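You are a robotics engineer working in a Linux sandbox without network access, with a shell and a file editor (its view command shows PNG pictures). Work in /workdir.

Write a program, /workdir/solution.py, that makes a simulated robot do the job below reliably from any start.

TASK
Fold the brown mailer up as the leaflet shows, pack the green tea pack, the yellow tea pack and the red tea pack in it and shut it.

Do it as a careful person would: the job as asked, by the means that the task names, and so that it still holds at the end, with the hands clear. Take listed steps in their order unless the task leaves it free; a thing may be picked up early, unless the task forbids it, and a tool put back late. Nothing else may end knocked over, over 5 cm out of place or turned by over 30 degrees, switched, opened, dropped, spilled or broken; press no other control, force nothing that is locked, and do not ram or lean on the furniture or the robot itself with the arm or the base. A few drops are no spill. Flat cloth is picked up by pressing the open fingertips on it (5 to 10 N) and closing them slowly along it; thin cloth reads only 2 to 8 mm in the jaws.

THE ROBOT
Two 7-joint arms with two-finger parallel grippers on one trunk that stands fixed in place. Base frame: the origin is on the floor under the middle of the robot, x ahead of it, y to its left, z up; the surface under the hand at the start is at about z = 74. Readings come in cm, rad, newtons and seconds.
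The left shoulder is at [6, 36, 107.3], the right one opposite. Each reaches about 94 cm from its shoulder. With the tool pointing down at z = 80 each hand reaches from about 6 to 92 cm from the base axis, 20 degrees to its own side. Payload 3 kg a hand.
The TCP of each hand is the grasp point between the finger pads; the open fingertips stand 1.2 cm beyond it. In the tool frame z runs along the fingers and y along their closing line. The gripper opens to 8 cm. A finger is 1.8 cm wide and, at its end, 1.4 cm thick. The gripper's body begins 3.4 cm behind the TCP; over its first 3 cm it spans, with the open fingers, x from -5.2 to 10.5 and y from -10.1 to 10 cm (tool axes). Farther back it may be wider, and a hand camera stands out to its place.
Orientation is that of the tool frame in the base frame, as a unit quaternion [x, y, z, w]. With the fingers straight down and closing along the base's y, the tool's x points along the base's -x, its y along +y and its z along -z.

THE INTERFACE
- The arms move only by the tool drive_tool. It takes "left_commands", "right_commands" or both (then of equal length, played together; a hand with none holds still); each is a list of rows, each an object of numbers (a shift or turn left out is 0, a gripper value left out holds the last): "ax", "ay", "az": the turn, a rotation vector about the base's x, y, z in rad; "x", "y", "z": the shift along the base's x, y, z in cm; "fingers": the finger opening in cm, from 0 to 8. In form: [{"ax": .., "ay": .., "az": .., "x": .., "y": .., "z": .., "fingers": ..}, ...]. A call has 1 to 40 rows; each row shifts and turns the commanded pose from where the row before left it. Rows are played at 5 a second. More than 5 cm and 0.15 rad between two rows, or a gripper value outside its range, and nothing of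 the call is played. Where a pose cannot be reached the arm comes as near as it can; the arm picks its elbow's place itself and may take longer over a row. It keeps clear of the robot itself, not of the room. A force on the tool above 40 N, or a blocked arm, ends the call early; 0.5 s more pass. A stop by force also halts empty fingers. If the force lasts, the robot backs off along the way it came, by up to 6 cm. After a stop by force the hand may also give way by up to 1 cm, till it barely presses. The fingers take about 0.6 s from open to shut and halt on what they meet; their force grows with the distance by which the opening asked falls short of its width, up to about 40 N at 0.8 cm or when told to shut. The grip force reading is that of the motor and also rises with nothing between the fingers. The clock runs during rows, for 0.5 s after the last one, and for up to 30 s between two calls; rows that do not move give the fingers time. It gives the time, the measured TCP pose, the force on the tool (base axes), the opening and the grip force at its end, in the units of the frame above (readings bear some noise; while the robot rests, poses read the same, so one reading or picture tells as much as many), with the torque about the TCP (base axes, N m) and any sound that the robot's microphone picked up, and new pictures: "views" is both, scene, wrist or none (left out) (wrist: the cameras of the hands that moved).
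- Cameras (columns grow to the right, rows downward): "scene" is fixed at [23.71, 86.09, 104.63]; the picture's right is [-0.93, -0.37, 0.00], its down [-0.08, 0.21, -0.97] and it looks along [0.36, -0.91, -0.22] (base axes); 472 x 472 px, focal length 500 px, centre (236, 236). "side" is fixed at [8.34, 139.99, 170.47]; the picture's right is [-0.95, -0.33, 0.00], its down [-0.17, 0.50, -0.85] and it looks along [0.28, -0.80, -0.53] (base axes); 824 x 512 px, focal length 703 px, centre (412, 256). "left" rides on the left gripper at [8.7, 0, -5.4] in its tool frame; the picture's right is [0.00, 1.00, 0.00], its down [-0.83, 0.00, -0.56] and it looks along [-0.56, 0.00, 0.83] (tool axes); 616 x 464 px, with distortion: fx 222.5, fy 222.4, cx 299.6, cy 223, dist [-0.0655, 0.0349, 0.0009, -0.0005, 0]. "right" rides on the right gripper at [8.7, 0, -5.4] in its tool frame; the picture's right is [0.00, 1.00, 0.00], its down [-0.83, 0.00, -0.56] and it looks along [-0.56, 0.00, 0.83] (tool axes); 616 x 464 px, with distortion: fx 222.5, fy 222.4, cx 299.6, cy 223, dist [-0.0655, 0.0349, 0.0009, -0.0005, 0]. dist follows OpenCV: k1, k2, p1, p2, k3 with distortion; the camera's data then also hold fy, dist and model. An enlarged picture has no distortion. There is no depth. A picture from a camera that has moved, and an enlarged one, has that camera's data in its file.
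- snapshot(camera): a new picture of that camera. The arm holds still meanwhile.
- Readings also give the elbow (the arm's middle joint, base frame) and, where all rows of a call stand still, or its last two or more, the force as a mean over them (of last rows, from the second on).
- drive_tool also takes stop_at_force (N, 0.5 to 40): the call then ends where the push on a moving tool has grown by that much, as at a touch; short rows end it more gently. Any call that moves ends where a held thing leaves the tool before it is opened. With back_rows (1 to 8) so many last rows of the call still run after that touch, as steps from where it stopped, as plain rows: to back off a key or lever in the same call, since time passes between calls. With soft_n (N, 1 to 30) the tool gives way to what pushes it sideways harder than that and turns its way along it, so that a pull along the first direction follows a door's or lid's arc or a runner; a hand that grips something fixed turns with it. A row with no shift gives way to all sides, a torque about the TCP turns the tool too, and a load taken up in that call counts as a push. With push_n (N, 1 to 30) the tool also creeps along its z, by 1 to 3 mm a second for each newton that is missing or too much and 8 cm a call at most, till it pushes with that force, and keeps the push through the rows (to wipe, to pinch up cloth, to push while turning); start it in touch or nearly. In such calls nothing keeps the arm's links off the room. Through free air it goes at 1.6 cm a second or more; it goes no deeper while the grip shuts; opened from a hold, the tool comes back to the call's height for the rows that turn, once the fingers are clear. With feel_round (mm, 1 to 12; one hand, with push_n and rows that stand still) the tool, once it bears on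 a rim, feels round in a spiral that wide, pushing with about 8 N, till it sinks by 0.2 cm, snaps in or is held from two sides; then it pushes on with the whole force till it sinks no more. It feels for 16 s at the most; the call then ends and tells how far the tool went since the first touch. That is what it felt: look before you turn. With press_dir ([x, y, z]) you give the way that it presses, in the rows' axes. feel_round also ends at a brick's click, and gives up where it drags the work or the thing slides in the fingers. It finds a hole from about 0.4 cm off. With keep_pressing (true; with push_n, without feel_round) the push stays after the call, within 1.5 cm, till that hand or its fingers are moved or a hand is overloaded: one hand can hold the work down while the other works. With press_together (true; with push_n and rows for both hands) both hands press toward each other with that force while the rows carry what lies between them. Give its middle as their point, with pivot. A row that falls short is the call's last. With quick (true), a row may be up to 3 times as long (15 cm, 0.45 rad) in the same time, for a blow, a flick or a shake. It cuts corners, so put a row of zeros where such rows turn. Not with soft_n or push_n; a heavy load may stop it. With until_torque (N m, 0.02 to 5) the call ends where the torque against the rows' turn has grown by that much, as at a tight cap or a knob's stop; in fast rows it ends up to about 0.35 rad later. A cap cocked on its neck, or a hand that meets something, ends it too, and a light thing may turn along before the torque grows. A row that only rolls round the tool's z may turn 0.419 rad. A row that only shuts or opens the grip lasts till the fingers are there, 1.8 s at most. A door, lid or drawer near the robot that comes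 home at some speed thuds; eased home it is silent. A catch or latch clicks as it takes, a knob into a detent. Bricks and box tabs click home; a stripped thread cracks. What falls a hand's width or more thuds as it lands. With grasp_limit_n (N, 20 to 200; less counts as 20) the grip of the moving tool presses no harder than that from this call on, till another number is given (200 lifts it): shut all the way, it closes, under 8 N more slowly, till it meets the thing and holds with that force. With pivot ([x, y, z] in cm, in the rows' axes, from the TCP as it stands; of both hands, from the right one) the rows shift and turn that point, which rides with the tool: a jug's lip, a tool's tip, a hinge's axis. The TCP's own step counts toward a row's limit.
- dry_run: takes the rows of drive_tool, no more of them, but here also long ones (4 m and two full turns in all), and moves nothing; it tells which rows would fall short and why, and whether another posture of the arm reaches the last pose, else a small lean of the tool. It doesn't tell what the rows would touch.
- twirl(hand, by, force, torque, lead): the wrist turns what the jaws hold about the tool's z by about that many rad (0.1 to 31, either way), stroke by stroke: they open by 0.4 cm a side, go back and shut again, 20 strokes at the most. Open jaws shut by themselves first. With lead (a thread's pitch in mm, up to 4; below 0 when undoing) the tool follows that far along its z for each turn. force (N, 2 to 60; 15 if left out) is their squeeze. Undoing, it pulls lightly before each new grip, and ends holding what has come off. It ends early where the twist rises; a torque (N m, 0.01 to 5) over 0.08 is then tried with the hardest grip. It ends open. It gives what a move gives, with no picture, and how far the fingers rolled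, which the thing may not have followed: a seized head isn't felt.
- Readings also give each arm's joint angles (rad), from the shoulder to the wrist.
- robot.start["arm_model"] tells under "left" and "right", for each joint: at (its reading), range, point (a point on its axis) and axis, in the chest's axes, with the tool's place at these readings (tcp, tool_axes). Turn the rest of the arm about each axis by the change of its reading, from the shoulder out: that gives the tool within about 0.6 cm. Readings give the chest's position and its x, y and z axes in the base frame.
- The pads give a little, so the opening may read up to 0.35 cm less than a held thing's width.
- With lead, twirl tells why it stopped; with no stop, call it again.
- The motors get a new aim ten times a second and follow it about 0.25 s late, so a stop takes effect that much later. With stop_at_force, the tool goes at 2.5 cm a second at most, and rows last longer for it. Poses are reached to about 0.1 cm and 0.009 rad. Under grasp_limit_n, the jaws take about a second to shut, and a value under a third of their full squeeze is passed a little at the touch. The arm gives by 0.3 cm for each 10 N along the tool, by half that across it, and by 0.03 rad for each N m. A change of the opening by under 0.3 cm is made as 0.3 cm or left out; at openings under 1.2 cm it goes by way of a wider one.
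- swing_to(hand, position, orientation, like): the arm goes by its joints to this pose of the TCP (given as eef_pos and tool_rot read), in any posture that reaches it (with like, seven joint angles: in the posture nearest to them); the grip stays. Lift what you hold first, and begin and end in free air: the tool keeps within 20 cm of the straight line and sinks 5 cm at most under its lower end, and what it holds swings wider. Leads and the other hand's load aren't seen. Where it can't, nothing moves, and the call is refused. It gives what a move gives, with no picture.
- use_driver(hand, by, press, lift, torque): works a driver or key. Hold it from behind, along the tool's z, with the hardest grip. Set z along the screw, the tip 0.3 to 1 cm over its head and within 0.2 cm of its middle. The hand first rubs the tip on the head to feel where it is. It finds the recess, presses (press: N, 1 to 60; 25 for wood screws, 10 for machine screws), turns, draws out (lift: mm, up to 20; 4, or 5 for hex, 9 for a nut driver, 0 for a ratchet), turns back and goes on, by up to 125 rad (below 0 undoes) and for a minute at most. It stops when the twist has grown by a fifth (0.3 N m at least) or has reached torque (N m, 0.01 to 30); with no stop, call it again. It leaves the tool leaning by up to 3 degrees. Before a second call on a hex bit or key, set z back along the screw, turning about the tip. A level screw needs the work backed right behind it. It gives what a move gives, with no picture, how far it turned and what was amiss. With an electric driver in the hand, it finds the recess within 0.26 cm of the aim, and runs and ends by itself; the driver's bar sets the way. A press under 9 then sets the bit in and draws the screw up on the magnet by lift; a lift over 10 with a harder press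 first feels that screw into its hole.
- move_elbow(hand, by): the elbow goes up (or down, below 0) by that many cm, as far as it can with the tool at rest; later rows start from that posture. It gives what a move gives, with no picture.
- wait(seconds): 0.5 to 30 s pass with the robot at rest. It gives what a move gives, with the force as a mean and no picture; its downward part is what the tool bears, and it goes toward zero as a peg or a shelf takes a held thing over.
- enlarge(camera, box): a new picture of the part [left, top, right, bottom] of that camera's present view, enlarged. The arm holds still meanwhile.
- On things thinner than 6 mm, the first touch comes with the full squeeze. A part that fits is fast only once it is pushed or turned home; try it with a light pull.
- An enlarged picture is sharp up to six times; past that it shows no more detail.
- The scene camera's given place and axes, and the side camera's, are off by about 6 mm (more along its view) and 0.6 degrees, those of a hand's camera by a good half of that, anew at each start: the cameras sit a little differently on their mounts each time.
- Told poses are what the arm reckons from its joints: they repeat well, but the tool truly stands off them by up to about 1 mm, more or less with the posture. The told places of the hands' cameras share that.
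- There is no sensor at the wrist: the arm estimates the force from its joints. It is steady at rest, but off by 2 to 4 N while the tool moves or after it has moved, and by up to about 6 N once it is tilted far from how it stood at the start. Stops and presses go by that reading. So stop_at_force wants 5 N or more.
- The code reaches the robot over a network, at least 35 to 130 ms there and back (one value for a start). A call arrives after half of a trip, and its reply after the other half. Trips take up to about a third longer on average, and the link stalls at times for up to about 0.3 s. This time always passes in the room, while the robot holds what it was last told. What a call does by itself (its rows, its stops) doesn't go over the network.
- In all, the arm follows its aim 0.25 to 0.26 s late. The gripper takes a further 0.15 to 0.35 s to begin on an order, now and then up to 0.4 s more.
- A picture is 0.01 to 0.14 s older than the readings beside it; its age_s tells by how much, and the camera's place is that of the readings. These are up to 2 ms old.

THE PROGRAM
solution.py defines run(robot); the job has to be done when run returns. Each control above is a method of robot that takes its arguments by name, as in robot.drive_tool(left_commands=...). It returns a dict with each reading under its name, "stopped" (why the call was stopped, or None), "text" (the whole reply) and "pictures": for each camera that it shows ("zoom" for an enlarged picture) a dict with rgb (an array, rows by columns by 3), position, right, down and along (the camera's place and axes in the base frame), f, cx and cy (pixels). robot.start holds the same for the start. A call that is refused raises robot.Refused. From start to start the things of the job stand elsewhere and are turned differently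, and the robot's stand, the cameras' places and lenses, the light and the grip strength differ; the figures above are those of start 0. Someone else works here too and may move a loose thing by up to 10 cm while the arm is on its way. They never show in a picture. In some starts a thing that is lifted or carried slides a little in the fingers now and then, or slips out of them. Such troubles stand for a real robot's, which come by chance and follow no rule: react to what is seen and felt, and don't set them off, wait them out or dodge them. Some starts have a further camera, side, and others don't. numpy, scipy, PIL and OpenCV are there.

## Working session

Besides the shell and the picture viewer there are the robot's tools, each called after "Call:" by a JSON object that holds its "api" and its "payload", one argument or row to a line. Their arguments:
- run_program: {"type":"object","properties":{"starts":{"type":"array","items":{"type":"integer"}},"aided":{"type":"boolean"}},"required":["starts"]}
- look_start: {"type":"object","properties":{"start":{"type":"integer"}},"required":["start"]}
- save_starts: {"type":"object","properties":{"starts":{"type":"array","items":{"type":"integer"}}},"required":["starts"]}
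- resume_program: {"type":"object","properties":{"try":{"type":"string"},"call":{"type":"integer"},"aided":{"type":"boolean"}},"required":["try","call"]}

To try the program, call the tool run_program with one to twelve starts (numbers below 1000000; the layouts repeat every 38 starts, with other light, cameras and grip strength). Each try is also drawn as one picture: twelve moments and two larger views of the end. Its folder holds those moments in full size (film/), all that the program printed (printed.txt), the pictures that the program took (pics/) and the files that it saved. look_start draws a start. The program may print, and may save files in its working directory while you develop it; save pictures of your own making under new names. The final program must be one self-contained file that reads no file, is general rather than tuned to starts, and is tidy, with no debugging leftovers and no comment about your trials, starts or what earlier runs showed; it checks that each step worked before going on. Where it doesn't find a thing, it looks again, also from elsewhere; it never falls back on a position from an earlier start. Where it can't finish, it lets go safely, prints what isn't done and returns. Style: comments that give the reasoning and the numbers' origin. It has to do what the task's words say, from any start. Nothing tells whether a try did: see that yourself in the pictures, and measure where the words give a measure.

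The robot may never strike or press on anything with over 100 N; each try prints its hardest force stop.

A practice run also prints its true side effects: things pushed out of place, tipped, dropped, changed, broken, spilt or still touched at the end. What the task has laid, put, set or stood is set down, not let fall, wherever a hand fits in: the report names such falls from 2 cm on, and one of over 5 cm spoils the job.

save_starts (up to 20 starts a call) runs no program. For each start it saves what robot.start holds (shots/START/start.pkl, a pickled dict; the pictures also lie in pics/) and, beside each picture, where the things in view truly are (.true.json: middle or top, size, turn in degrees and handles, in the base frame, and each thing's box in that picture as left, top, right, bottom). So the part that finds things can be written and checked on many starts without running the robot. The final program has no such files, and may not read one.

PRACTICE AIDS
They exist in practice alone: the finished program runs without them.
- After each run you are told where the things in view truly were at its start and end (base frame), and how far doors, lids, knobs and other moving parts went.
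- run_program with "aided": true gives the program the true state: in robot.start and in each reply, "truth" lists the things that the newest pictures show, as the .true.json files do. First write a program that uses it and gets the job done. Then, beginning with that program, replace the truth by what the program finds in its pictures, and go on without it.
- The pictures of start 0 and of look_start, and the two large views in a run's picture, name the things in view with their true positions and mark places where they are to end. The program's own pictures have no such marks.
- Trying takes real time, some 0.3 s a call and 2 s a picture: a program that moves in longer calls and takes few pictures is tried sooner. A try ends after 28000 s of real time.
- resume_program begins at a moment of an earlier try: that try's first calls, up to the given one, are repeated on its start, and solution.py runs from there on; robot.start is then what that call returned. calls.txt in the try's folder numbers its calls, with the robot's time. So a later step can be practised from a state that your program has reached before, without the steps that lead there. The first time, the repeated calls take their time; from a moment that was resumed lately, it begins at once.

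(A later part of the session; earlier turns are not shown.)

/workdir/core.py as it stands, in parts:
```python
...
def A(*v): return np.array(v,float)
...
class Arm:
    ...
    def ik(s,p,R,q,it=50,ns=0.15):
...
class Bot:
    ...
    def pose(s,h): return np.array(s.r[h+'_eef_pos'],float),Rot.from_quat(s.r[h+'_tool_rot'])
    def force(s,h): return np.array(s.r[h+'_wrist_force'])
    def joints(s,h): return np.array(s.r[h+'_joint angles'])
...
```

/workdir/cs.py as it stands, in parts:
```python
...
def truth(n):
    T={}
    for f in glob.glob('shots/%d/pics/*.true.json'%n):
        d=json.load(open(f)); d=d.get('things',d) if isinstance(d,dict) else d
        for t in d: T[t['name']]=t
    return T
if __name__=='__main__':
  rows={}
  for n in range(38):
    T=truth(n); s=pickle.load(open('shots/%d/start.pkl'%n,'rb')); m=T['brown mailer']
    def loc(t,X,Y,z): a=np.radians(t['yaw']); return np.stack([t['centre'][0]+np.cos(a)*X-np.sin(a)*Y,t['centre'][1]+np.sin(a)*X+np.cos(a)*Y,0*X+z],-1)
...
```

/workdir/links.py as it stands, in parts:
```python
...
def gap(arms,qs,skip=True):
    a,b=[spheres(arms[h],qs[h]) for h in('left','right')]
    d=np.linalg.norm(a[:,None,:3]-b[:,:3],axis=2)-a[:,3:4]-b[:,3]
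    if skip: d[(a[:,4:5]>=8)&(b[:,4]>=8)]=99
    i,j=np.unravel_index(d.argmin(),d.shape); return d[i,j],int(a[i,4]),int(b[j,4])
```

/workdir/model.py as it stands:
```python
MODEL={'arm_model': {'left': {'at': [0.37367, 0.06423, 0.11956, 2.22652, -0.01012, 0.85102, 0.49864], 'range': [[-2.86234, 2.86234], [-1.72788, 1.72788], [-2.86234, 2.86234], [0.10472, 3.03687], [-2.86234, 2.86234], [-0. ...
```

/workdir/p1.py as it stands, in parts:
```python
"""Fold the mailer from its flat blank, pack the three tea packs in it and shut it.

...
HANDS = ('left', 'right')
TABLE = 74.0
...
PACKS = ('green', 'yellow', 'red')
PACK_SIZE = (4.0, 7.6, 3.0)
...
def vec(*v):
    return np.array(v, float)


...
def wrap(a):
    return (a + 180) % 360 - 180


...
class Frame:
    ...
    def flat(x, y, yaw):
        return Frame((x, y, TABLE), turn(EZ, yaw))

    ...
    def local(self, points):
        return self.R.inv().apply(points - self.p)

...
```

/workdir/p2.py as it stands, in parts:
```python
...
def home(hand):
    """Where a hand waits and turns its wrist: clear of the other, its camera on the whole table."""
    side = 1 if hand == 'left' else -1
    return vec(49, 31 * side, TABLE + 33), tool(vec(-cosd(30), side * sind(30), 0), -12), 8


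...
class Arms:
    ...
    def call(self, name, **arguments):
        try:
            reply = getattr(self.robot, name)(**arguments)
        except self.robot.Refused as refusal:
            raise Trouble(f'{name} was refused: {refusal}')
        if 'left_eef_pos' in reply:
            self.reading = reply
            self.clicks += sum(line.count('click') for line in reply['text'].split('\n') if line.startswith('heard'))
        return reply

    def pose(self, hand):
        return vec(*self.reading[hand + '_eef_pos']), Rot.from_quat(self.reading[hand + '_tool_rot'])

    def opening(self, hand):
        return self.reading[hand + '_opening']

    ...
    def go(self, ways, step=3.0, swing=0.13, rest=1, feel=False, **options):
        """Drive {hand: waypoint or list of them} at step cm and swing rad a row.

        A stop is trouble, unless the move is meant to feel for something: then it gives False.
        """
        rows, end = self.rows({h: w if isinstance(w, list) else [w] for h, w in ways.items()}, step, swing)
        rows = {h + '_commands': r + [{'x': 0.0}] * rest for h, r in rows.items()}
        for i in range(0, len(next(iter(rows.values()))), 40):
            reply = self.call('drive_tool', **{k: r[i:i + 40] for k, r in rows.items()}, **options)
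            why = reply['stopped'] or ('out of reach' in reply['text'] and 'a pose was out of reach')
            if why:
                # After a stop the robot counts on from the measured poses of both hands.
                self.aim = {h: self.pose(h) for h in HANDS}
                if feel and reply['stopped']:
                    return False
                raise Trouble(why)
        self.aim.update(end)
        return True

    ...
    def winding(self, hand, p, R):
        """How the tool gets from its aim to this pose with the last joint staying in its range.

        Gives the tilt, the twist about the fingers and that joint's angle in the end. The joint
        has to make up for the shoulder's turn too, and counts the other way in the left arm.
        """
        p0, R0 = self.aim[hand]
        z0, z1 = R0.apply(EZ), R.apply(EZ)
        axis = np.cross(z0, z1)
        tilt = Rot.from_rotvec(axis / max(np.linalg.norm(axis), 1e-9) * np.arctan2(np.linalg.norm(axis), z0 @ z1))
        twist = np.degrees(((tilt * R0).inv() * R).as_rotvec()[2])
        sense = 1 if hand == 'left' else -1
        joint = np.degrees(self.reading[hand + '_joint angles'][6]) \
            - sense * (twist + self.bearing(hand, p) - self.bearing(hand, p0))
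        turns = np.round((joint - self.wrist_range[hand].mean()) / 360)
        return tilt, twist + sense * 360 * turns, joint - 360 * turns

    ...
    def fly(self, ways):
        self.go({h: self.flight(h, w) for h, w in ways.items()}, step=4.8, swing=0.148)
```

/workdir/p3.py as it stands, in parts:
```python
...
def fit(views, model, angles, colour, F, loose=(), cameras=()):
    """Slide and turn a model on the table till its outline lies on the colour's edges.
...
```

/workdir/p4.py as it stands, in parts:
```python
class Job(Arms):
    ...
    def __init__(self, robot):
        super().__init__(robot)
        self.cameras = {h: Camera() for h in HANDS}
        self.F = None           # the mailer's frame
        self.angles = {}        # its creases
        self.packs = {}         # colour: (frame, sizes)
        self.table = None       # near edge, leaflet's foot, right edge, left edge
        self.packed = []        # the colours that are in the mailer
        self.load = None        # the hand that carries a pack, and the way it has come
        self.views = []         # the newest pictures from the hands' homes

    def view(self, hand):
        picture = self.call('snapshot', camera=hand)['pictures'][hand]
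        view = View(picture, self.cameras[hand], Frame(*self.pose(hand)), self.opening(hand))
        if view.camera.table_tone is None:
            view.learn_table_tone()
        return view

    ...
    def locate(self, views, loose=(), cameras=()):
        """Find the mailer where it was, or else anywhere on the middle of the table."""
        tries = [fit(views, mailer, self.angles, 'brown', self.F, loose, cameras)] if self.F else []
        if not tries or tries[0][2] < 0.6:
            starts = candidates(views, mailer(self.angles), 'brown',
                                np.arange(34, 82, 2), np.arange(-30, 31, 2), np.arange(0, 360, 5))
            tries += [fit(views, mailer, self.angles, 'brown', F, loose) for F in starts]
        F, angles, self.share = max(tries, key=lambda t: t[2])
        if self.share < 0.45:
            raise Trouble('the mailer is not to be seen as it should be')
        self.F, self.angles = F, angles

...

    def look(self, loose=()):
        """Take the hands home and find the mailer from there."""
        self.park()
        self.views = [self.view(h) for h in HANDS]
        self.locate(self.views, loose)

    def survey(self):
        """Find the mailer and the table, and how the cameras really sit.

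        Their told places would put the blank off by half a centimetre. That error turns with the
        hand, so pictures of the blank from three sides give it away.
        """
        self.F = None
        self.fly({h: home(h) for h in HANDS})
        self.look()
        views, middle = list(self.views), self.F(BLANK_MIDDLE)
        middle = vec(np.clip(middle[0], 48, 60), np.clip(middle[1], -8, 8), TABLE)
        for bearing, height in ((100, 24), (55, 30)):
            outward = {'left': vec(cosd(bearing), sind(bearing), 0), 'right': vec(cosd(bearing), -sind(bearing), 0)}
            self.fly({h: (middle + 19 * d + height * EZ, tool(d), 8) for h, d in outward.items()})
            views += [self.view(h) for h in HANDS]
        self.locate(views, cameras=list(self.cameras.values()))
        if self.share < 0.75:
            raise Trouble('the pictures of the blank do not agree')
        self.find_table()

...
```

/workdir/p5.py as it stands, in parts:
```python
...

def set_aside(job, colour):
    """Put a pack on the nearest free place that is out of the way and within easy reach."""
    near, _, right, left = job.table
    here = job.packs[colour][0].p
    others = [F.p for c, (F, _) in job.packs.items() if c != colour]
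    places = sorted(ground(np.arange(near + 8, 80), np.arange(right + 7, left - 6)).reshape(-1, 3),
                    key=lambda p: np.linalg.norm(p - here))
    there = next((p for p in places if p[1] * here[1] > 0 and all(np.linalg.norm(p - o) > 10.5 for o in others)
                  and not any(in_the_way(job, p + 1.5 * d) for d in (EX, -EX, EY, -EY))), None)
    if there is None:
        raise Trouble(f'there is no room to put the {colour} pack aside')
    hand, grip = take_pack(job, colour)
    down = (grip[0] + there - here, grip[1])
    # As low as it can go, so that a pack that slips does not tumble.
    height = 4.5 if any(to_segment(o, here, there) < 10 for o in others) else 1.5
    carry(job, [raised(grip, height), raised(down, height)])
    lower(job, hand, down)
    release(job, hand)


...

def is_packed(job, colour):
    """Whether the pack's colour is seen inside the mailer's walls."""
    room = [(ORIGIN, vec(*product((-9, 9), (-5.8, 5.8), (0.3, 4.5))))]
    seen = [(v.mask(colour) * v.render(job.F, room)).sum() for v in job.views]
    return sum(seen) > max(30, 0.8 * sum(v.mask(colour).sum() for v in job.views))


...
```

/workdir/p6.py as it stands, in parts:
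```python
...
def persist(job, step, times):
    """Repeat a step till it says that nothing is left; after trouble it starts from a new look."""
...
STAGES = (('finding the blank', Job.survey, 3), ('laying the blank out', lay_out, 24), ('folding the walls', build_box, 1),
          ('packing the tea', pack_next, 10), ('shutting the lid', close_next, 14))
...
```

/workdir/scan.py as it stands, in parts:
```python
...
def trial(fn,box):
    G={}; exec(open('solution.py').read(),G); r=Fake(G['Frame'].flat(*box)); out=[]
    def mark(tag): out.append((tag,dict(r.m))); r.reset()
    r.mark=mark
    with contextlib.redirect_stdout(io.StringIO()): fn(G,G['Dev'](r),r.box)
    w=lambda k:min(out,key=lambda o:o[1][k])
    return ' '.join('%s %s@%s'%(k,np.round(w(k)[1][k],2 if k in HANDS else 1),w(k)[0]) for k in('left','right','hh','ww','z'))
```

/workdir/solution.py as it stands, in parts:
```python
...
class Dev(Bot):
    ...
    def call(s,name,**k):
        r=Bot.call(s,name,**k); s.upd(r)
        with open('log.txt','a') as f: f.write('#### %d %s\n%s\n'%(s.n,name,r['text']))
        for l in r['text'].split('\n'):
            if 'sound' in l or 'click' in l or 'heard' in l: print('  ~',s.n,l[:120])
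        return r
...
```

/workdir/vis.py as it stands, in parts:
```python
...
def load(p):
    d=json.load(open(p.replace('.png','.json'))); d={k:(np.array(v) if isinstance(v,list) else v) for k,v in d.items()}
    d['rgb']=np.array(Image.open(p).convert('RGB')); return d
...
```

```bash
cd /workdir; python - <<'E'
s=open('p4.py').read()
s=s.replace("'brown', self.F, loose, cameras)] if self.F","'brown', self.F, loose)] if self.F")
s=s.replace("""        F, angles, self.share = max(tries, key=lambda t: t[2])
        if self.share < 0.45""","""        F, angles, self.share = max(tries, key=lambda t: t[2])
        if cameras:
            F, angles, self.share = fit(views, mailer, angles, 'brown', F, loose, cameras)
        if self.share < 0.45""")
s=s.replace("""    def look(self, loose=()):""","""    def look(self, loose=(), cameras=()):""").replace("self.locate(self.views, loose)\n","self.locate(self.views, loose, cameras)\n")
s=s.replace("""        self.F = None
        self.fly({h: home(h) for h in HANDS})
        self.look()
""","""        self.F, cameras = None, list(self.cameras.values())
        self.look(cameras=cameras)
""").replace("self.locate(views, cameras=list(self.cameras.values()))","self.locate(views, cameras=cameras)")
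open('p4.py','w').write(s)
E
cat > mk <<'E'
#!/bin/bash
# mk            final program ; mk dev [e.py]   with instrumentation ; mk res RUN CALL [e.py]  resume build
cd /workdir; cat p1.py p2.py p3.py p4.py p5.py p6.py > solution.py
if [ "$1" = dev ]; then echo "STATE=None" >> solution.py; cat dev.py $2 >> solution.py; fi
if [ "$1" = res ]; then cat model.py >> solution.py; python - $2 $3 >> solution.py <<'P'
import sys,glob
L=[l for l in open(glob.glob('runs/%s*'%sys.argv[1])[0]+'/states.txt') if int(l.split()[0])<=int(sys.argv[2])]
print('STATE=%s; N0=%s'%(L[-1].split(' ',1)[1].strip(),sys.argv[2]))
P
cat dev.py $4 >> solution.py; fi
E
cat > dev.py <<'E'
import pickle
np.set_printoptions(precision=2,suppress=True,legacy='1.25')
def note(*a):
    with open('notes.txt','a') as f: print(*a,file=f)
def short(name): return ''.join(w[0] for w in name.split()[2:]).upper()
class Dev(Job):
    def __init__(s,robot):
        s.n=0; s.T={}; s.stage=0
        if STATE: robot.start.update({k:v for k,v in MODEL.items() if k not in robot.start})
        super().__init__(robot); s.upd(robot.start)
        if STATE:
            s.n=N0; s.stage,F,s.angles,s.table,cams,s.packed=STATE; s.F=Frame.flat(*F)
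            for c,(m,t) in zip(s.cameras.values(),cams): c.mount=vec(*m); c.table_tone=vec(*t)
    def dump(s):
        if s.F and s.table:
            with open('states.txt','a') as f: print(s.n,(s.stage,(*map(float,s.F.p[:2]),float(s.F.yaw)),{k:float(v) for k,v in s.angles.items()},tuple(map(float,s.table)),[(c.mount.tolist(),c.table_tone.tolist()) for c in s.cameras.values()],s.packed),file=f)
    def upd(s,r):
        tr=r.get('truth')
        if isinstance(tr,dict): tr=tr.get('things',tr)
        for t in tr or []:
            o=s.T.get(t['name']); s.T[t['name']]=dict(t,n=s.n)
            if o and ('pack' in t['name'] or t['name']=='brown mailer') and np.linalg.norm(np.subtract(o['centre'],t['centre']))>1: note(s.n,'moved',t['name'],o['centre'],t['centre'],t['yaw'],t.get('tilt'))
    def call(s,name,**k):
        s.n+=1; r=super().call(name,**k); s.upd(r); s.dump()
        with open('log.txt','a') as f: f.write('#### %d %s\n%s\n'%(s.n,name,r['text']))
        for l in r['text'].split('\n'):
            if l.startswith(('heard','stopped')) or 'out of reach' in l: note(s.n,'~',l[:150])
        return r
    def hinges(s): return ' '.join('%s=%.0f'%(short(n),t['now']) for n,t in sorted(s.T.items()) if 'now' in t and t['n']>=s.n-1 and abs(t['now'])>1.5)
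    def ang(s,tag,hands=HANDS):
        for h in hands: s.call('snapshot',camera=h)
        note(s.n,tag,s.hinges(),s.off(),*[vec(*s.reading[h+'_wrist_force']).round() for h in HANDS])
    def off(s):
        m=s.T.get('brown mailer'); return 'off %s %.1f'%(s.F.local(vec(*m['centre']))[:2],wrap(m['yaw']-s.F.yaw)) if m else ''
    def locate(s,views,loose=(),cameras=()):
        try: super().locate(views,loose,cameras)
        finally:
            if s.F: note(s.n,'locate q%.2f'%s.share,s.F.p[:2],'%.1f'%s.F.yaw,s.off(),*['%s=%.0f'%(k,s.angles.get(k,0)) for k in loose],s.hinges(),*[c.mount*[1,1,1,57,57,57] for c in cameras])
    def measure(s,crease,choices):
        a=super().measure(crease,choices)
        if a: note(s.n,'measure',crease,a)
        return a
    def confirm(s,hands):
        try: super().confirm(hands)
        finally: note(s.n,'confirm %.2f'%s.share)
    def find_pack(s,c,views,lying=None):
        F=super().find_pack(c,views,lying); t=s.T.get(c+' tea pack')
        note(s.n,'pack',c,F.p[:2],'q%.2f'%s.share,s.packs[c][1]['z'],*(('off',F.local(vec(*t['centre']))[:2],'%.0f'%(wrap(2*(t['yaw']-F.yaw))/2)) if t else ())); return F
def traced(f):
    def g(job,*a,**k):
        note(job.n,'>>',f.__name__,*a); return f(job,*a,**k)
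    return g
for name in 'set_aside put_in fold_ear slide_blank raise_walls roll_side lock_side fold_wing start_tuck crease_tuck shut_lid let_go'.split(): globals()[name]=traced(globals()[name])
UPTO=9
def run(robot):
    job=Dev(robot)
    for i,(what,step,times) in enumerate(STAGES[:UPTO]):
        if i<job.stage: continue
        job.stage=i; job.dump(); note(job.n,'== stage',i,job.table)
        try: persist(job,step,times)
        except Trouble as e: print('STOP',job.n,what,e); return
    print('done',job.n)
E
cat > fake.py <<'E'
"""kinematic stand-in for the whole job: joint margins and clearances per step. fake.py N [N...] [-v]"""
import numpy as np,pickle,sys,json,glob
G={}; exec(''.join(open('p%d.py'%i).read() for i in range(1,7)),G); globals().update(G)
O={}; exec(open('old/core.py').read(),O); Arm=O['Arm']; A=vec
from links import gap
from cs import truth
exec(open('old/fake.py').read().split('from links import gap')[1].split('class Fake')[0])
FAR=dict(zip(range(38),[91,78,92,77,84,90,81,79,78,90,91,87,94,95,83,85,89,86,86,84,88,81,89,81,90,102,99,82,87,80,80,89,94,88,95,88,89,82]))
BODY=pts(hand_boxes(0)[:5]); PT={}
class Fake:
    Refused=KeyError
    def __init__(s,n):
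        s.start=pickle.load(open('/workdir/shots/%d/start.pkl'%n,'rb')); s.arm={h:Arm(s.start,h) for h in HANDS}
        s.p={h:(A(*s.start[h+'_eef_pos']),Rot.from_quat(s.start[h+'_tool_rot'])) for h in HANDS}; s.g={h:8 for h in HANDS}; s.q={h:s.arm[h].q0 for h in HANDS}; s.tag='start'; s.log={}; s.t=0; s.n=0; s.w=.26
    def reply(s):
        r={'stopped':None,'text':'heard: click, click'}; s.n+=1
        for h in HANDS: r.update({h+'_eef_pos':s.p[h][0],h+'_tool_rot':s.p[h][1].as_quat(),h+'_joint angles':s.q[h],h+'_opening':max(s.w,s.g[h])})
        return r
    def wait(s,seconds): s.t+=seconds; return s.reply()
    def drive_tool(s,**k):
        R={h:k[h+'_commands'] for h in HANDS if h+'_commands' in k}; m=s.log.setdefault(s.tag,{'left':(9,0),'right':(9,0),'hh':99,'ww':(99,),'z':99})
        for i in range(len(next(iter(R.values())))):
            s.t+=.2; moved=0
            for h in R:
                r=R[h][i]; d=A(*[r.get(a,0) for a in('x','y','z','ax','ay','az')]); s.g[h]=r.get('fingers',s.g[h])
                assert np.linalg.norm(d[:3])<5 and np.linalg.norm(d[3:])<.15
                if not d.any(): continue
                s.p[h]=(s.p[h][0]+d[:3],Rot.from_rotvec(d[3:])*s.p[h][1]); moved=1
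                s.q[h],e=s.arm[h].ik(*s.p[h],s.q[h],6); L=s.arm[h].lim
                m[h]=min(m[h],(e,1+int(np.minimum(s.q[h]-L[:,0],L[:,1]-s.q[h]).argmin())))
                m['z']=min(m['z'],(s.p[h][1].apply(BODY)+s.p[h][0])[:,2].min()-TABLE)
            (a,Ra),(b,Rb)=s.p['left'],s.p['right']
            if moved: m['ww']=min(m['ww'],gap(s.arm,s.q))
            if moved and np.linalg.norm(a-b)<32:
                Ba,Bb=hand_boxes(s.g['left']),hand_boxes(s.g['right'])
                m['hh']=min(m['hh'],sdf(Bb,Rb.inv().apply(Ra.apply(BODY)+a-b)).min(),sdf(Ba,Ra.inv().apply(Rb.apply(BODY)+b-a)).min())
        s.t+=.5
        return s.reply()
class FJob(Job):
    def view(s,h): return None
    def confirm(s,hands): pass
    def locate(s,*a,**k): s.share=1; s.F=s.F or s.F0; s.angles.setdefault('lid',0)
    def measure(s,c,ch): return s.angles.setdefault(c,0)
    def find_table(s): s.table=s.table0
    def find_pack(s,c,*a): return s.packs[c][0]
def wrapf(name):
    f=G[name]
    def g(job,*a):
        r=job.robot; r.tag='%d %s%s'%(len(r.log),name,''.join(str(x)[:1] for x in a if isinstance(x,(str,int)))); r.w=3.85 if name in('set_aside','put_in') else .26
        f(job,*a)
        if name=='set_aside':
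            F,z=job.packs[a[0]]; p=job.aim[min(HANDS,key=lambda h:job.aim[h][0][2])][0]; job.packs[a[0]]=(Frame.flat(*p[:2],F.yaw),z)
        if name=='put_in': job.done.append(a[0])
    G[name]=g
for name in 'set_aside put_in fold_ear slide_blank raise_walls roll_side lock_side fold_wing start_tuck crease_tuck shut_lid'.split(): wrapf(name)
G['is_packed']=lambda job,c:c in job.done
def trial(n,upto=9,verbose=False,setup=None):
    r=Fake(n); j=FJob(r); T=truth(n); m=T['brown mailer']; j.F0=Frame.flat(*m['centre'][:2],m['yaw']); j.table0=(FAR[n]-48,FAR[n],-50 if m['centre'][1]>6 else -58,54 if m['centre'][1]<-4 else 62); j.done=[]
    j.packs={c:(Frame.flat(*T[c+' tea pack']['centre'][:2],T[c+' tea pack']['yaw']),dict(zip('xyz',PACK_SIZE))) for c in PACKS}
    if setup: setup(j)
    out=''
    try:
        for _,step,times in G['STAGES'][:upto]:
            for i in range(times):
                if not step(j): break
    except Trouble as e: out='TROUBLE %s'%e
    if verbose:
        for k,m in r.log.items(): print('%-18s'%k,'L %.2f j%d R %.2f j%d'%(*m['left'],*m['right']),'hh %.1f links %.1f'%(m['hh'],m['ww'][0]),m['ww'][1:],'z %.1f'%m['z'])
    w=lambda k:min(r.log.items(),key=lambda o:o[1][k])
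    return '%d '%n+''.join(k.split()[-1][1].replace('e','p') for k in r.log)+' '+' '.join('%s %s@%s'%(k[0],np.round(np.ravel(w(k)[1][k])[0],2 if k in HANDS else 1),w(k)[0].replace(' ','')[:9]) for k in('left','right','hh','ww'))+' t%d n%d '%(r.t,r.n)+out
if __name__=='__main__':
    for n in sys.argv[1:]:
        if n[0]!='-': print(trial(int(n),2 if '-l' in sys.argv else 9,'-v' in sys.argv),flush=True)
E
time python fake.py 26 -v
```

```text
start              L 0.64 j4 R 0.41 j4 hh 14.5 links 19.2 (5, 6) z 27.4
1 set_asidey       L 9.00 j0 R 0.74 j4 hh 99.0 links 40.5 (5, 8) z 5.8
2 set_asider       L 9.00 j0 R 0.52 j2 hh 99.0 links 40.5 (5, 8) z 3.0
3 set_asideg       L 0.67 j2 R 9.00 j0 hh 99.0 links 35.2 (5, 8) z 5.8
4 fold_ear         L 0.60 j4 R 0.47 j4 hh 2.1 links 7.7 (5, 8) z 4.2
5 slide_blank      L 0.59 j4 R 9.00 j0 hh -1.7 links 0.2 (6, 8) z 7.9
6 fold_ear         L 0.71 j4 R 0.61 j4 hh 2.1 links 7.8 (7, 8) z 4.2
7 fold_ear         L 0.74 j4 R 0.59 j4 hh 2.1 links 5.0 (5, 6) z 4.2
8 fold_ear         L 0.61 j4 R 0.59 j4 hh 2.1 links 7.8 (8, 7) z 4.2
9 raise_walls      L 0.27 j4 R 0.11 j7 hh 2.2 links 3.0 (7, 8) z 1.2
10 roll_side1      L 9.00 j0 R 0.62 j4 hh 2.0 links 2.7 (6, 8) z 4.3
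11 lock_side1      L 9.00 j0 R 0.55 j4 hh 2.1 links 3.6 (6, 8) z 5.3
12 roll_side-      L 0.60 j4 R 9.00 j0 hh 2.0 links 5.1 (8, 7) z 4.3
13 lock_side-      L 0.75 j4 R 0.61 j4 hh 2.1 links 4.8 (5, 6) z 5.3
14 put_ing         L 0.73 j2 R 9.00 j0 hh 99.0 links 17.3 (5, 8) z 6.2
15 put_iny         L 9.00 j0 R 0.70 j4 hh 99.0 links 20.8 (5, 6) z 6.2
16 put_inr         L 9.00 j0 R -20.70 j7 hh 99.0 links 22.4 (5, 6) z 6.2
17 fold_wing1      L 0.60 j4 R 0.65 j4 hh 2.5 links 7.3 (7, 9) z 7.5
18 fold_wing-      L 0.36 j2 R 0.60 j4 hh 2.5 links 7.3 (9, 7) z 7.5
19 start_tuck      L 9.00 j0 R 0.58 j4 hh 99.0 links 9.0 (8, 6) z 14.0
20 crease_tuck     L 0.60 j4 R 9.00 j0 hh 99.0 links 15.0 (5, 8) z 13.7
21 shut_lid        L -3.15 j4 R 9.00 j0 hh 99.0 links 14.8 (5, 8) z 10.3
26 tpppoloooaoooouuuootrh l -3.15@21shut_li r -20.7@16put_inr h -1.7@5slide_bl w 0.2@5slide_bl t681 n326 
real	0m5.171s
user	0m5.312s
sys	0m0.036s
```

```bash
cd /workdir && ls && wc -l p*.py dev.py fake.py mk
```

```text
avg.npy
core.py
cs.py
dev.py
e.py
fake.py
fl.py
kin.py
lg.py
lib0.py
links.py
log.txt
m1.png
m2.png
mk
model.py
mont.py
old
p1.py
p2.py
p3.py
p4.py
p5.py
p6.py
pics
pm.py
runs
scan.py
see.py
shots
solution.py
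stages.py
stages_063.py
start0
summ.py
t.py
t2.py
t_all.py
vis.py
  185 p1.py
  138 p2.py
  196 p3.py
  144 p4.py
  286 p5.py
  320 p6.py
    6 pm.py
   62 dev.py
   73 fake.py
   10 mk
 1420 total
```

```bash
cd /workdir && cat p1.py p2.py
```

```text
"""Fold the mailer from its flat blank, pack the three tea packs in it and shut it.

The hand cameras find everything by laying a jointed model of the mailer on the
outline of its colour. The work then goes: packs out of the way, blank slid to where
both arms reach it, ears, front and back wall, side walls with their tabs, packs,
wings, tuck and lid. A crease keeps about 58 % of the angle it was held at, so
whatever has to stand by itself is overbent first.

Lengths are in cm, angles in degrees and forces in N.
"""
from itertools import product

import cv2
import numpy as np
from scipy.ndimage import map_coordinates
from scipy.optimize import brentq, least_squares
from scipy.spatial.transform import Rotation as Rot

HANDS = ('left', 'right')
TABLE = 74.0
EX, EY, EZ = np.eye(3)

# The gripper. Where the robot's description has no figure, it is read off the pictures.
TIP = np.array([0, 0, 1.2])     # middle of the fingertips in the tool frame
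FINGER = 1.35                   # thickness of a fingertip
PALM = 4.6                      # from the fingertips to the gripper's body
REACH = 77                      # level distance from the shoulder with the fingers straight down

# The mailer, measured on top views of the blank. Its frame has the origin under the
# middle of the floor, X along the long side and Y toward the lid.
HALF = 0.15                     # half the card's thickness
SIDE_X, WALL_Y = 9.83, 5.91     # creases round the floor
EAR_X, EAR_LENGTH = 9.48, 5.47  # the ears' creases, and from there to their ends
SIDE_LENGTH = 12.07             # outer wall, top strip and inner wall lying flat
WING_X = 8.72                   # the wings' creases
LID_LENGTH, TUCK_LENGTH = 11.44, 5.16
LID_HINGE = np.array([0, WALL_Y, 5.94])             # with the back wall upright
BLANK_MIDDLE, BLANK_RADIUS = (0, 4.9, 0), 24.4      # the circle round the flat blank

PACKS = ('green', 'yellow', 'red')
PACK_SIZE = (4.0, 7.6, 3.0)


class Trouble(Exception):
    """A step did not work out; the text says how."""


# ---------------------------------------------------------------- geometry

def vec(*v):
    return np.array(v, float)


def unit(v):
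    return np.asarray(v, float) / np.linalg.norm(v)


def sind(a):
    return np.sin(np.radians(a))


def cosd(a):
    return np.cos(np.radians(a))


def wrap(a):
    return (a + 180) % 360 - 180


def turn(axis, angle):
    return Rot.from_rotvec(unit(axis) * np.radians(angle))


def steps(a, b, size):
    return np.linspace(a, b, 1 + max(1, int(np.ceil(abs(b - a) / size))))


def path(*stops, size=3):
    """Tuples on the straight legs between these, without the first."""
    stops = np.array(stops, float)
    return [a + (b - a) * t for a, b in zip(stops, stops[1:])
            for t in steps(0, 1, size / max(1e-3, abs(b - a).max()))[1:]]


def to_segment(p, a, b):
    """Distance, seen from above, of a point from the segment a-b."""
    p, d = np.subtract(p[:2], a[:2]), np.subtract(b[:2], a[:2])
    return np.linalg.norm(p - d * np.clip(p @ d / max(d @ d, 1e-9), 0, 1))


def tool(camera, lean=0, toward=None):
    """Fingers down with the hand's camera on this side; then the wrist leans that way, or toward."""
    x = unit(camera)
    upright = Rot.from_matrix(np.c_[x, np.cross(x, EZ), -EZ])
    return turn(np.cross(EZ, camera if toward is None else toward), lean) * upright


def hand_at(side):
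    """The hand that works on the mailer's right (+1) or left (-1) side."""
    return 'right' if side > 0 else 'left'


def other(hand):
    return 'right' if hand == 'left' else 'left'


class Frame:
    def __init__(self, origin, rotation):
        self.p, self.R = np.asarray(origin, float), rotation

    @staticmethod
    def flat(x, y, yaw):
        return Frame((x, y, TABLE), turn(EZ, yaw))

    @property
    def yaw(self):
        x = self.R.apply(EX)
        return np.degrees(np.arctan2(x[1], x[0]))

    def __call__(self, points):
        return self.p + self.R.apply(points)

    def local(self, points):
        return self.R.inv().apply(points - self.p)

    def about(self, point, axis, angle):
        R = self.R * turn(axis, angle)
        return Frame(self(point) - R.apply(point), R)

    def at(self, point, R, tool_point=TIP, opening=None):
        """The waypoint that brings a point of the tool to a point of this frame."""
        R = self.R * R
        return self(point) - R.apply(tool_point), R, opening


ORIGIN = Frame((0, 0, 0), Rot.identity())


def wall_frame(F, sy, angle):
    """The front (-1) or back (+1) wall raised from flat."""
    return F.about((0, sy * WALL_Y, HALF), sy * EX, angle)


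def mailer(angles):
    """The mailer's panels, each a frame and the corners of a convex slab in it.

    A crease that is not in angles lies flat.
    """
    panels = []

    def add(F, outline, sx=1, sy=1):
        panels.append((F, vec(*[(sx * x, sy * y, z) for x, y in outline for z in (0, 2 * HALF)])))

    def both(half):
        return half + [(-x, y) for x, y in half]

    def fold(F, crease, side, x):
        return F.about((side * x, 0, HALF), -side * EY, angles.get(crease, 0))

    walls = {sy: wall_frame(ORIGIN, sy, angles.get(('wall', sy), 0)) for sy in (-1, 1)}
    lid = walls[1].about((0, 11.7, HALF), EX, angles.get('lid', 0))
    tuck = lid.about((0, 23.14, HALF), EX, angles.get('tuck', 0))
    add(ORIGIN, both([(SIDE_X, -WALL_Y), (SIDE_X, WALL_Y)]))
    add(lid, both([(WING_X, 11.7), (WING_X, 23.14)]))
    add(tuck, both([(8.2, 23.14), (8.15, 26.5), (7.75, 27.45), (7.1, 28.05), (6, 28.3)]))
    for s in (-1, 1):
        add(walls[s], both([(EAR_X, WALL_Y), (EAR_X, 11.7)]), 1, s)
        for sy in (-1, 1):
            add(fold(walls[sy], ('ear', s, sy), s, EAR_X),
                [(EAR_X, 6.15), (14.95, 6.15), (14.95, 9.9), (12.5, 11.3), (EAR_X, 11.45)], s, sy)
        add(fold(lid, ('wing', s), s, WING_X),
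            [(WING_X, 12), (10.2, 12.6), (11.2, 13.4), (12.4, 15), (13.5, 16.8), (13.5, 20.8), (WING_X, 22.5)], s)
        F = ORIGIN
        for name, x0, y0, x1, y1 in (('outer', SIDE_X, 6, 15.63, 6), ('top', 15.63, 5.55, 16.31, 5.55),
                                     ('inner', 16.31, 5.55, 21.95, 5.3)):
            F = fold(F, (name, s), s, x0)
            add(F, [(x0, -y0), (x0, y0), (x1, -y1), (x1, y1)], s)
    return panels


def block(size):
    """A pack as a model of one slab; its sizes take the place of the angles."""
    return [(ORIGIN, vec(*product((-0.5, 0.5), (-0.5, 0.5), (0, 1))) * [size[k] for k in 'xyz'])]


# ---------------------------------------------------------------- moving

def home(hand):
    """Where a hand waits and turns its wrist: clear of the other, its camera on the whole table."""
    side = 1 if hand == 'left' else -1
    return vec(49, 31 * side, TABLE + 33), tool(vec(-cosd(30), side * sind(30), 0), -12), 8


def raised(waypoint, by):
    return (waypoint[0] + by * EZ, *waypoint[1:])


class Arms:
    """Both arms, driven by waypoints (place, rotation, opening); None keeps what is there."""

    def __init__(self, robot):
        self.robot, self.reading = robot, robot.start
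        chest, axes = vec(*robot.start['chest position']), vec(*robot.start['chest axes'])
        model = robot.start['arm_model']
        self.shoulder = {h: chest + vec(*model[h]['point'][0]) @ axes for h in HANDS}
        self.wrist_range = {h: np.degrees(model[h]['range'][6]) for h in HANDS}
        self.aim = {h: self.pose(h) for h in HANDS}
        self.clicks = 0

    def call(self, name, **arguments):
        try:
            reply = getattr(self.robot, name)(**arguments)
        except self.robot.Refused as refusal:
            raise Trouble(f'{name} was refused: {refusal}')
        if 'left_eef_pos' in reply:
            self.reading = reply
            self.clicks += sum(line.count('click') for line in reply['text'].split('\n') if line.startswith('heard'))
        return reply

    def pose(self, hand):
        return vec(*self.reading[hand + '_eef_pos']), Rot.from_quat(self.reading[hand + '_tool_rot'])

    def opening(self, hand):
        return self.reading[hand + '_opening']

    def reach(self, hand, p):
        return np.linalg.norm(np.subtract(p[:2], self.shoulder[hand][:2]))

    def wait(self, seconds):
        self.call('wait', seconds=seconds)

    def rows(self, ways, step, swing):
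        """The rows that take the hands through their waypoints in step, and where they end."""
        rows, now = {h: [] for h in ways}, {h: self.aim[h] for h in ways}
        for i in range(max(map(len, ways.values()))):
            legs = {}
            for h, way in ways.items():
                p, R, opening = (*way[min(i, len(way) - 1)], None)[:3]
                p, R = now[h][0] if p is None else p, now[h][1] if R is None else R
                legs[h] = (p - now[h][0], (R * now[h][1].inv()).as_rotvec(), opening)
                now[h] = (p, R)
            n = max(1, *(int(np.ceil(max(np.linalg.norm(d) / step, np.linalg.norm(r) / swing) - 1e-6))
                         for d, r, _ in legs.values()))
            for h, (d, r, opening) in legs.items():
                row = dict(zip(('x', 'y', 'z', 'ax', 'ay', 'az'), map(float, np.r_[d, r] / n)))
                if opening is not None:
                    row['fingers'] = float(opening)
                rows[h] += [row] * n
        return rows, now

    def go(self, ways, step=3.0, swing=0.13, rest=1, feel=False, **options):
        """Drive {hand: waypoint or list of them} at step cm and swing rad a row.

        A stop is trouble, unless the move is meant to feel for something: then it gives False.
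        """
        rows, end = self.rows({h: w if isinstance(w, list) else [w] for h, w in ways.items()}, step, swing)
        rows = {h + '_commands': r + [{'x': 0.0}] * rest for h, r in rows.items()}
        for i in range(0, len(next(iter(rows.values()))), 40):
            reply = self.call('drive_tool', **{k: r[i:i + 40] for k, r in rows.items()}, **options)
            why = reply['stopped'] or ('out of reach' in reply['text'] and 'a pose was out of reach')
            if why:
                # After a stop the robot counts on from the measured poses of both hands.
                self.aim = {h: self.pose(h) for h in HANDS}
                if feel and reply['stopped']:
                    return False
                raise Trouble(why)
        self.aim.update(end)
        return True

    def grip(self, hand, opening):
        # Only ever with the arm still: jaws that close on yielding card in a move read as a lost load.
        self.go({hand: (None, None, opening)}, rest=4)

    def pinch(self, hand, what):
        self.grip(hand, 0)
        if not 0.12 < self.opening(hand) < 0.9:     # empty jaws read 0, one ply of card 0.26
            raise Trouble(f'the {hand} hand has not got the {what}')

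    def lift(self, hands, height):
        ways = {h: (vec(*self.aim[h][0][:2], TABLE + height), None)
                for h in hands if self.aim[h][0][2] < TABLE + height - 0.1}
        if ways:
            self.go(ways)

    def winding(self, hand, p, R):
        """How the tool gets from its aim to this pose with the last joint staying in its range.

        Gives the tilt, the twist about the fingers and that joint's angle in the end. The joint
        has to make up for the shoulder's turn too, and counts the other way in the left arm.
        """
        p0, R0 = self.aim[hand]
        z0, z1 = R0.apply(EZ), R.apply(EZ)
        axis = np.cross(z0, z1)
        tilt = Rot.from_rotvec(axis / max(np.linalg.norm(axis), 1e-9) * np.arctan2(np.linalg.norm(axis), z0 @ z1))
        twist = np.degrees(((tilt * R0).inv() * R).as_rotvec()[2])
        sense = 1 if hand == 'left' else -1
        joint = np.degrees(self.reading[hand + '_joint angles'][6]) \
            - sense * (twist + self.bearing(hand, p) - self.bearing(hand, p0))
        turns = np.round((joint - self.wrist_range[hand].mean()) / 360)
        return tilt, twist + sense * 360 * turns, joint - 360 * turns

    def bearing(self, hand, p):
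        d = p - self.shoulder[hand]
        return np.degrees(np.arctan2(d[1], d[0]))

    def wrist_room(self, hand, way):
        """How far the last joint stays from its stops along these waypoints."""
        joint = np.unwrap([self.winding(hand, *w[:2])[2] for w in way], period=360)
        low, high = self.wrist_range[hand]
        return min(joint.min() - low, high - joint.max())

    def flight(self, hand, waypoint):
        """Waypoints of a straight move through free air, the wrist turning the way it can."""
        p, R, opening = waypoint
        p0, R0 = self.aim[hand]
        tilt, twist, _ = self.winding(hand, p, R)
        return [(p0 + (p - p0) * t, Rot.from_rotvec(tilt.as_rotvec() * t) * R0 * turn(EZ, twist * t), opening)
                for t in steps(0, 1, 1 / 6)[1:]]

    def fly(self, ways):
        self.go({h: self.flight(h, w) for h, w in ways.items()}, step=4.8, swing=0.148)
```

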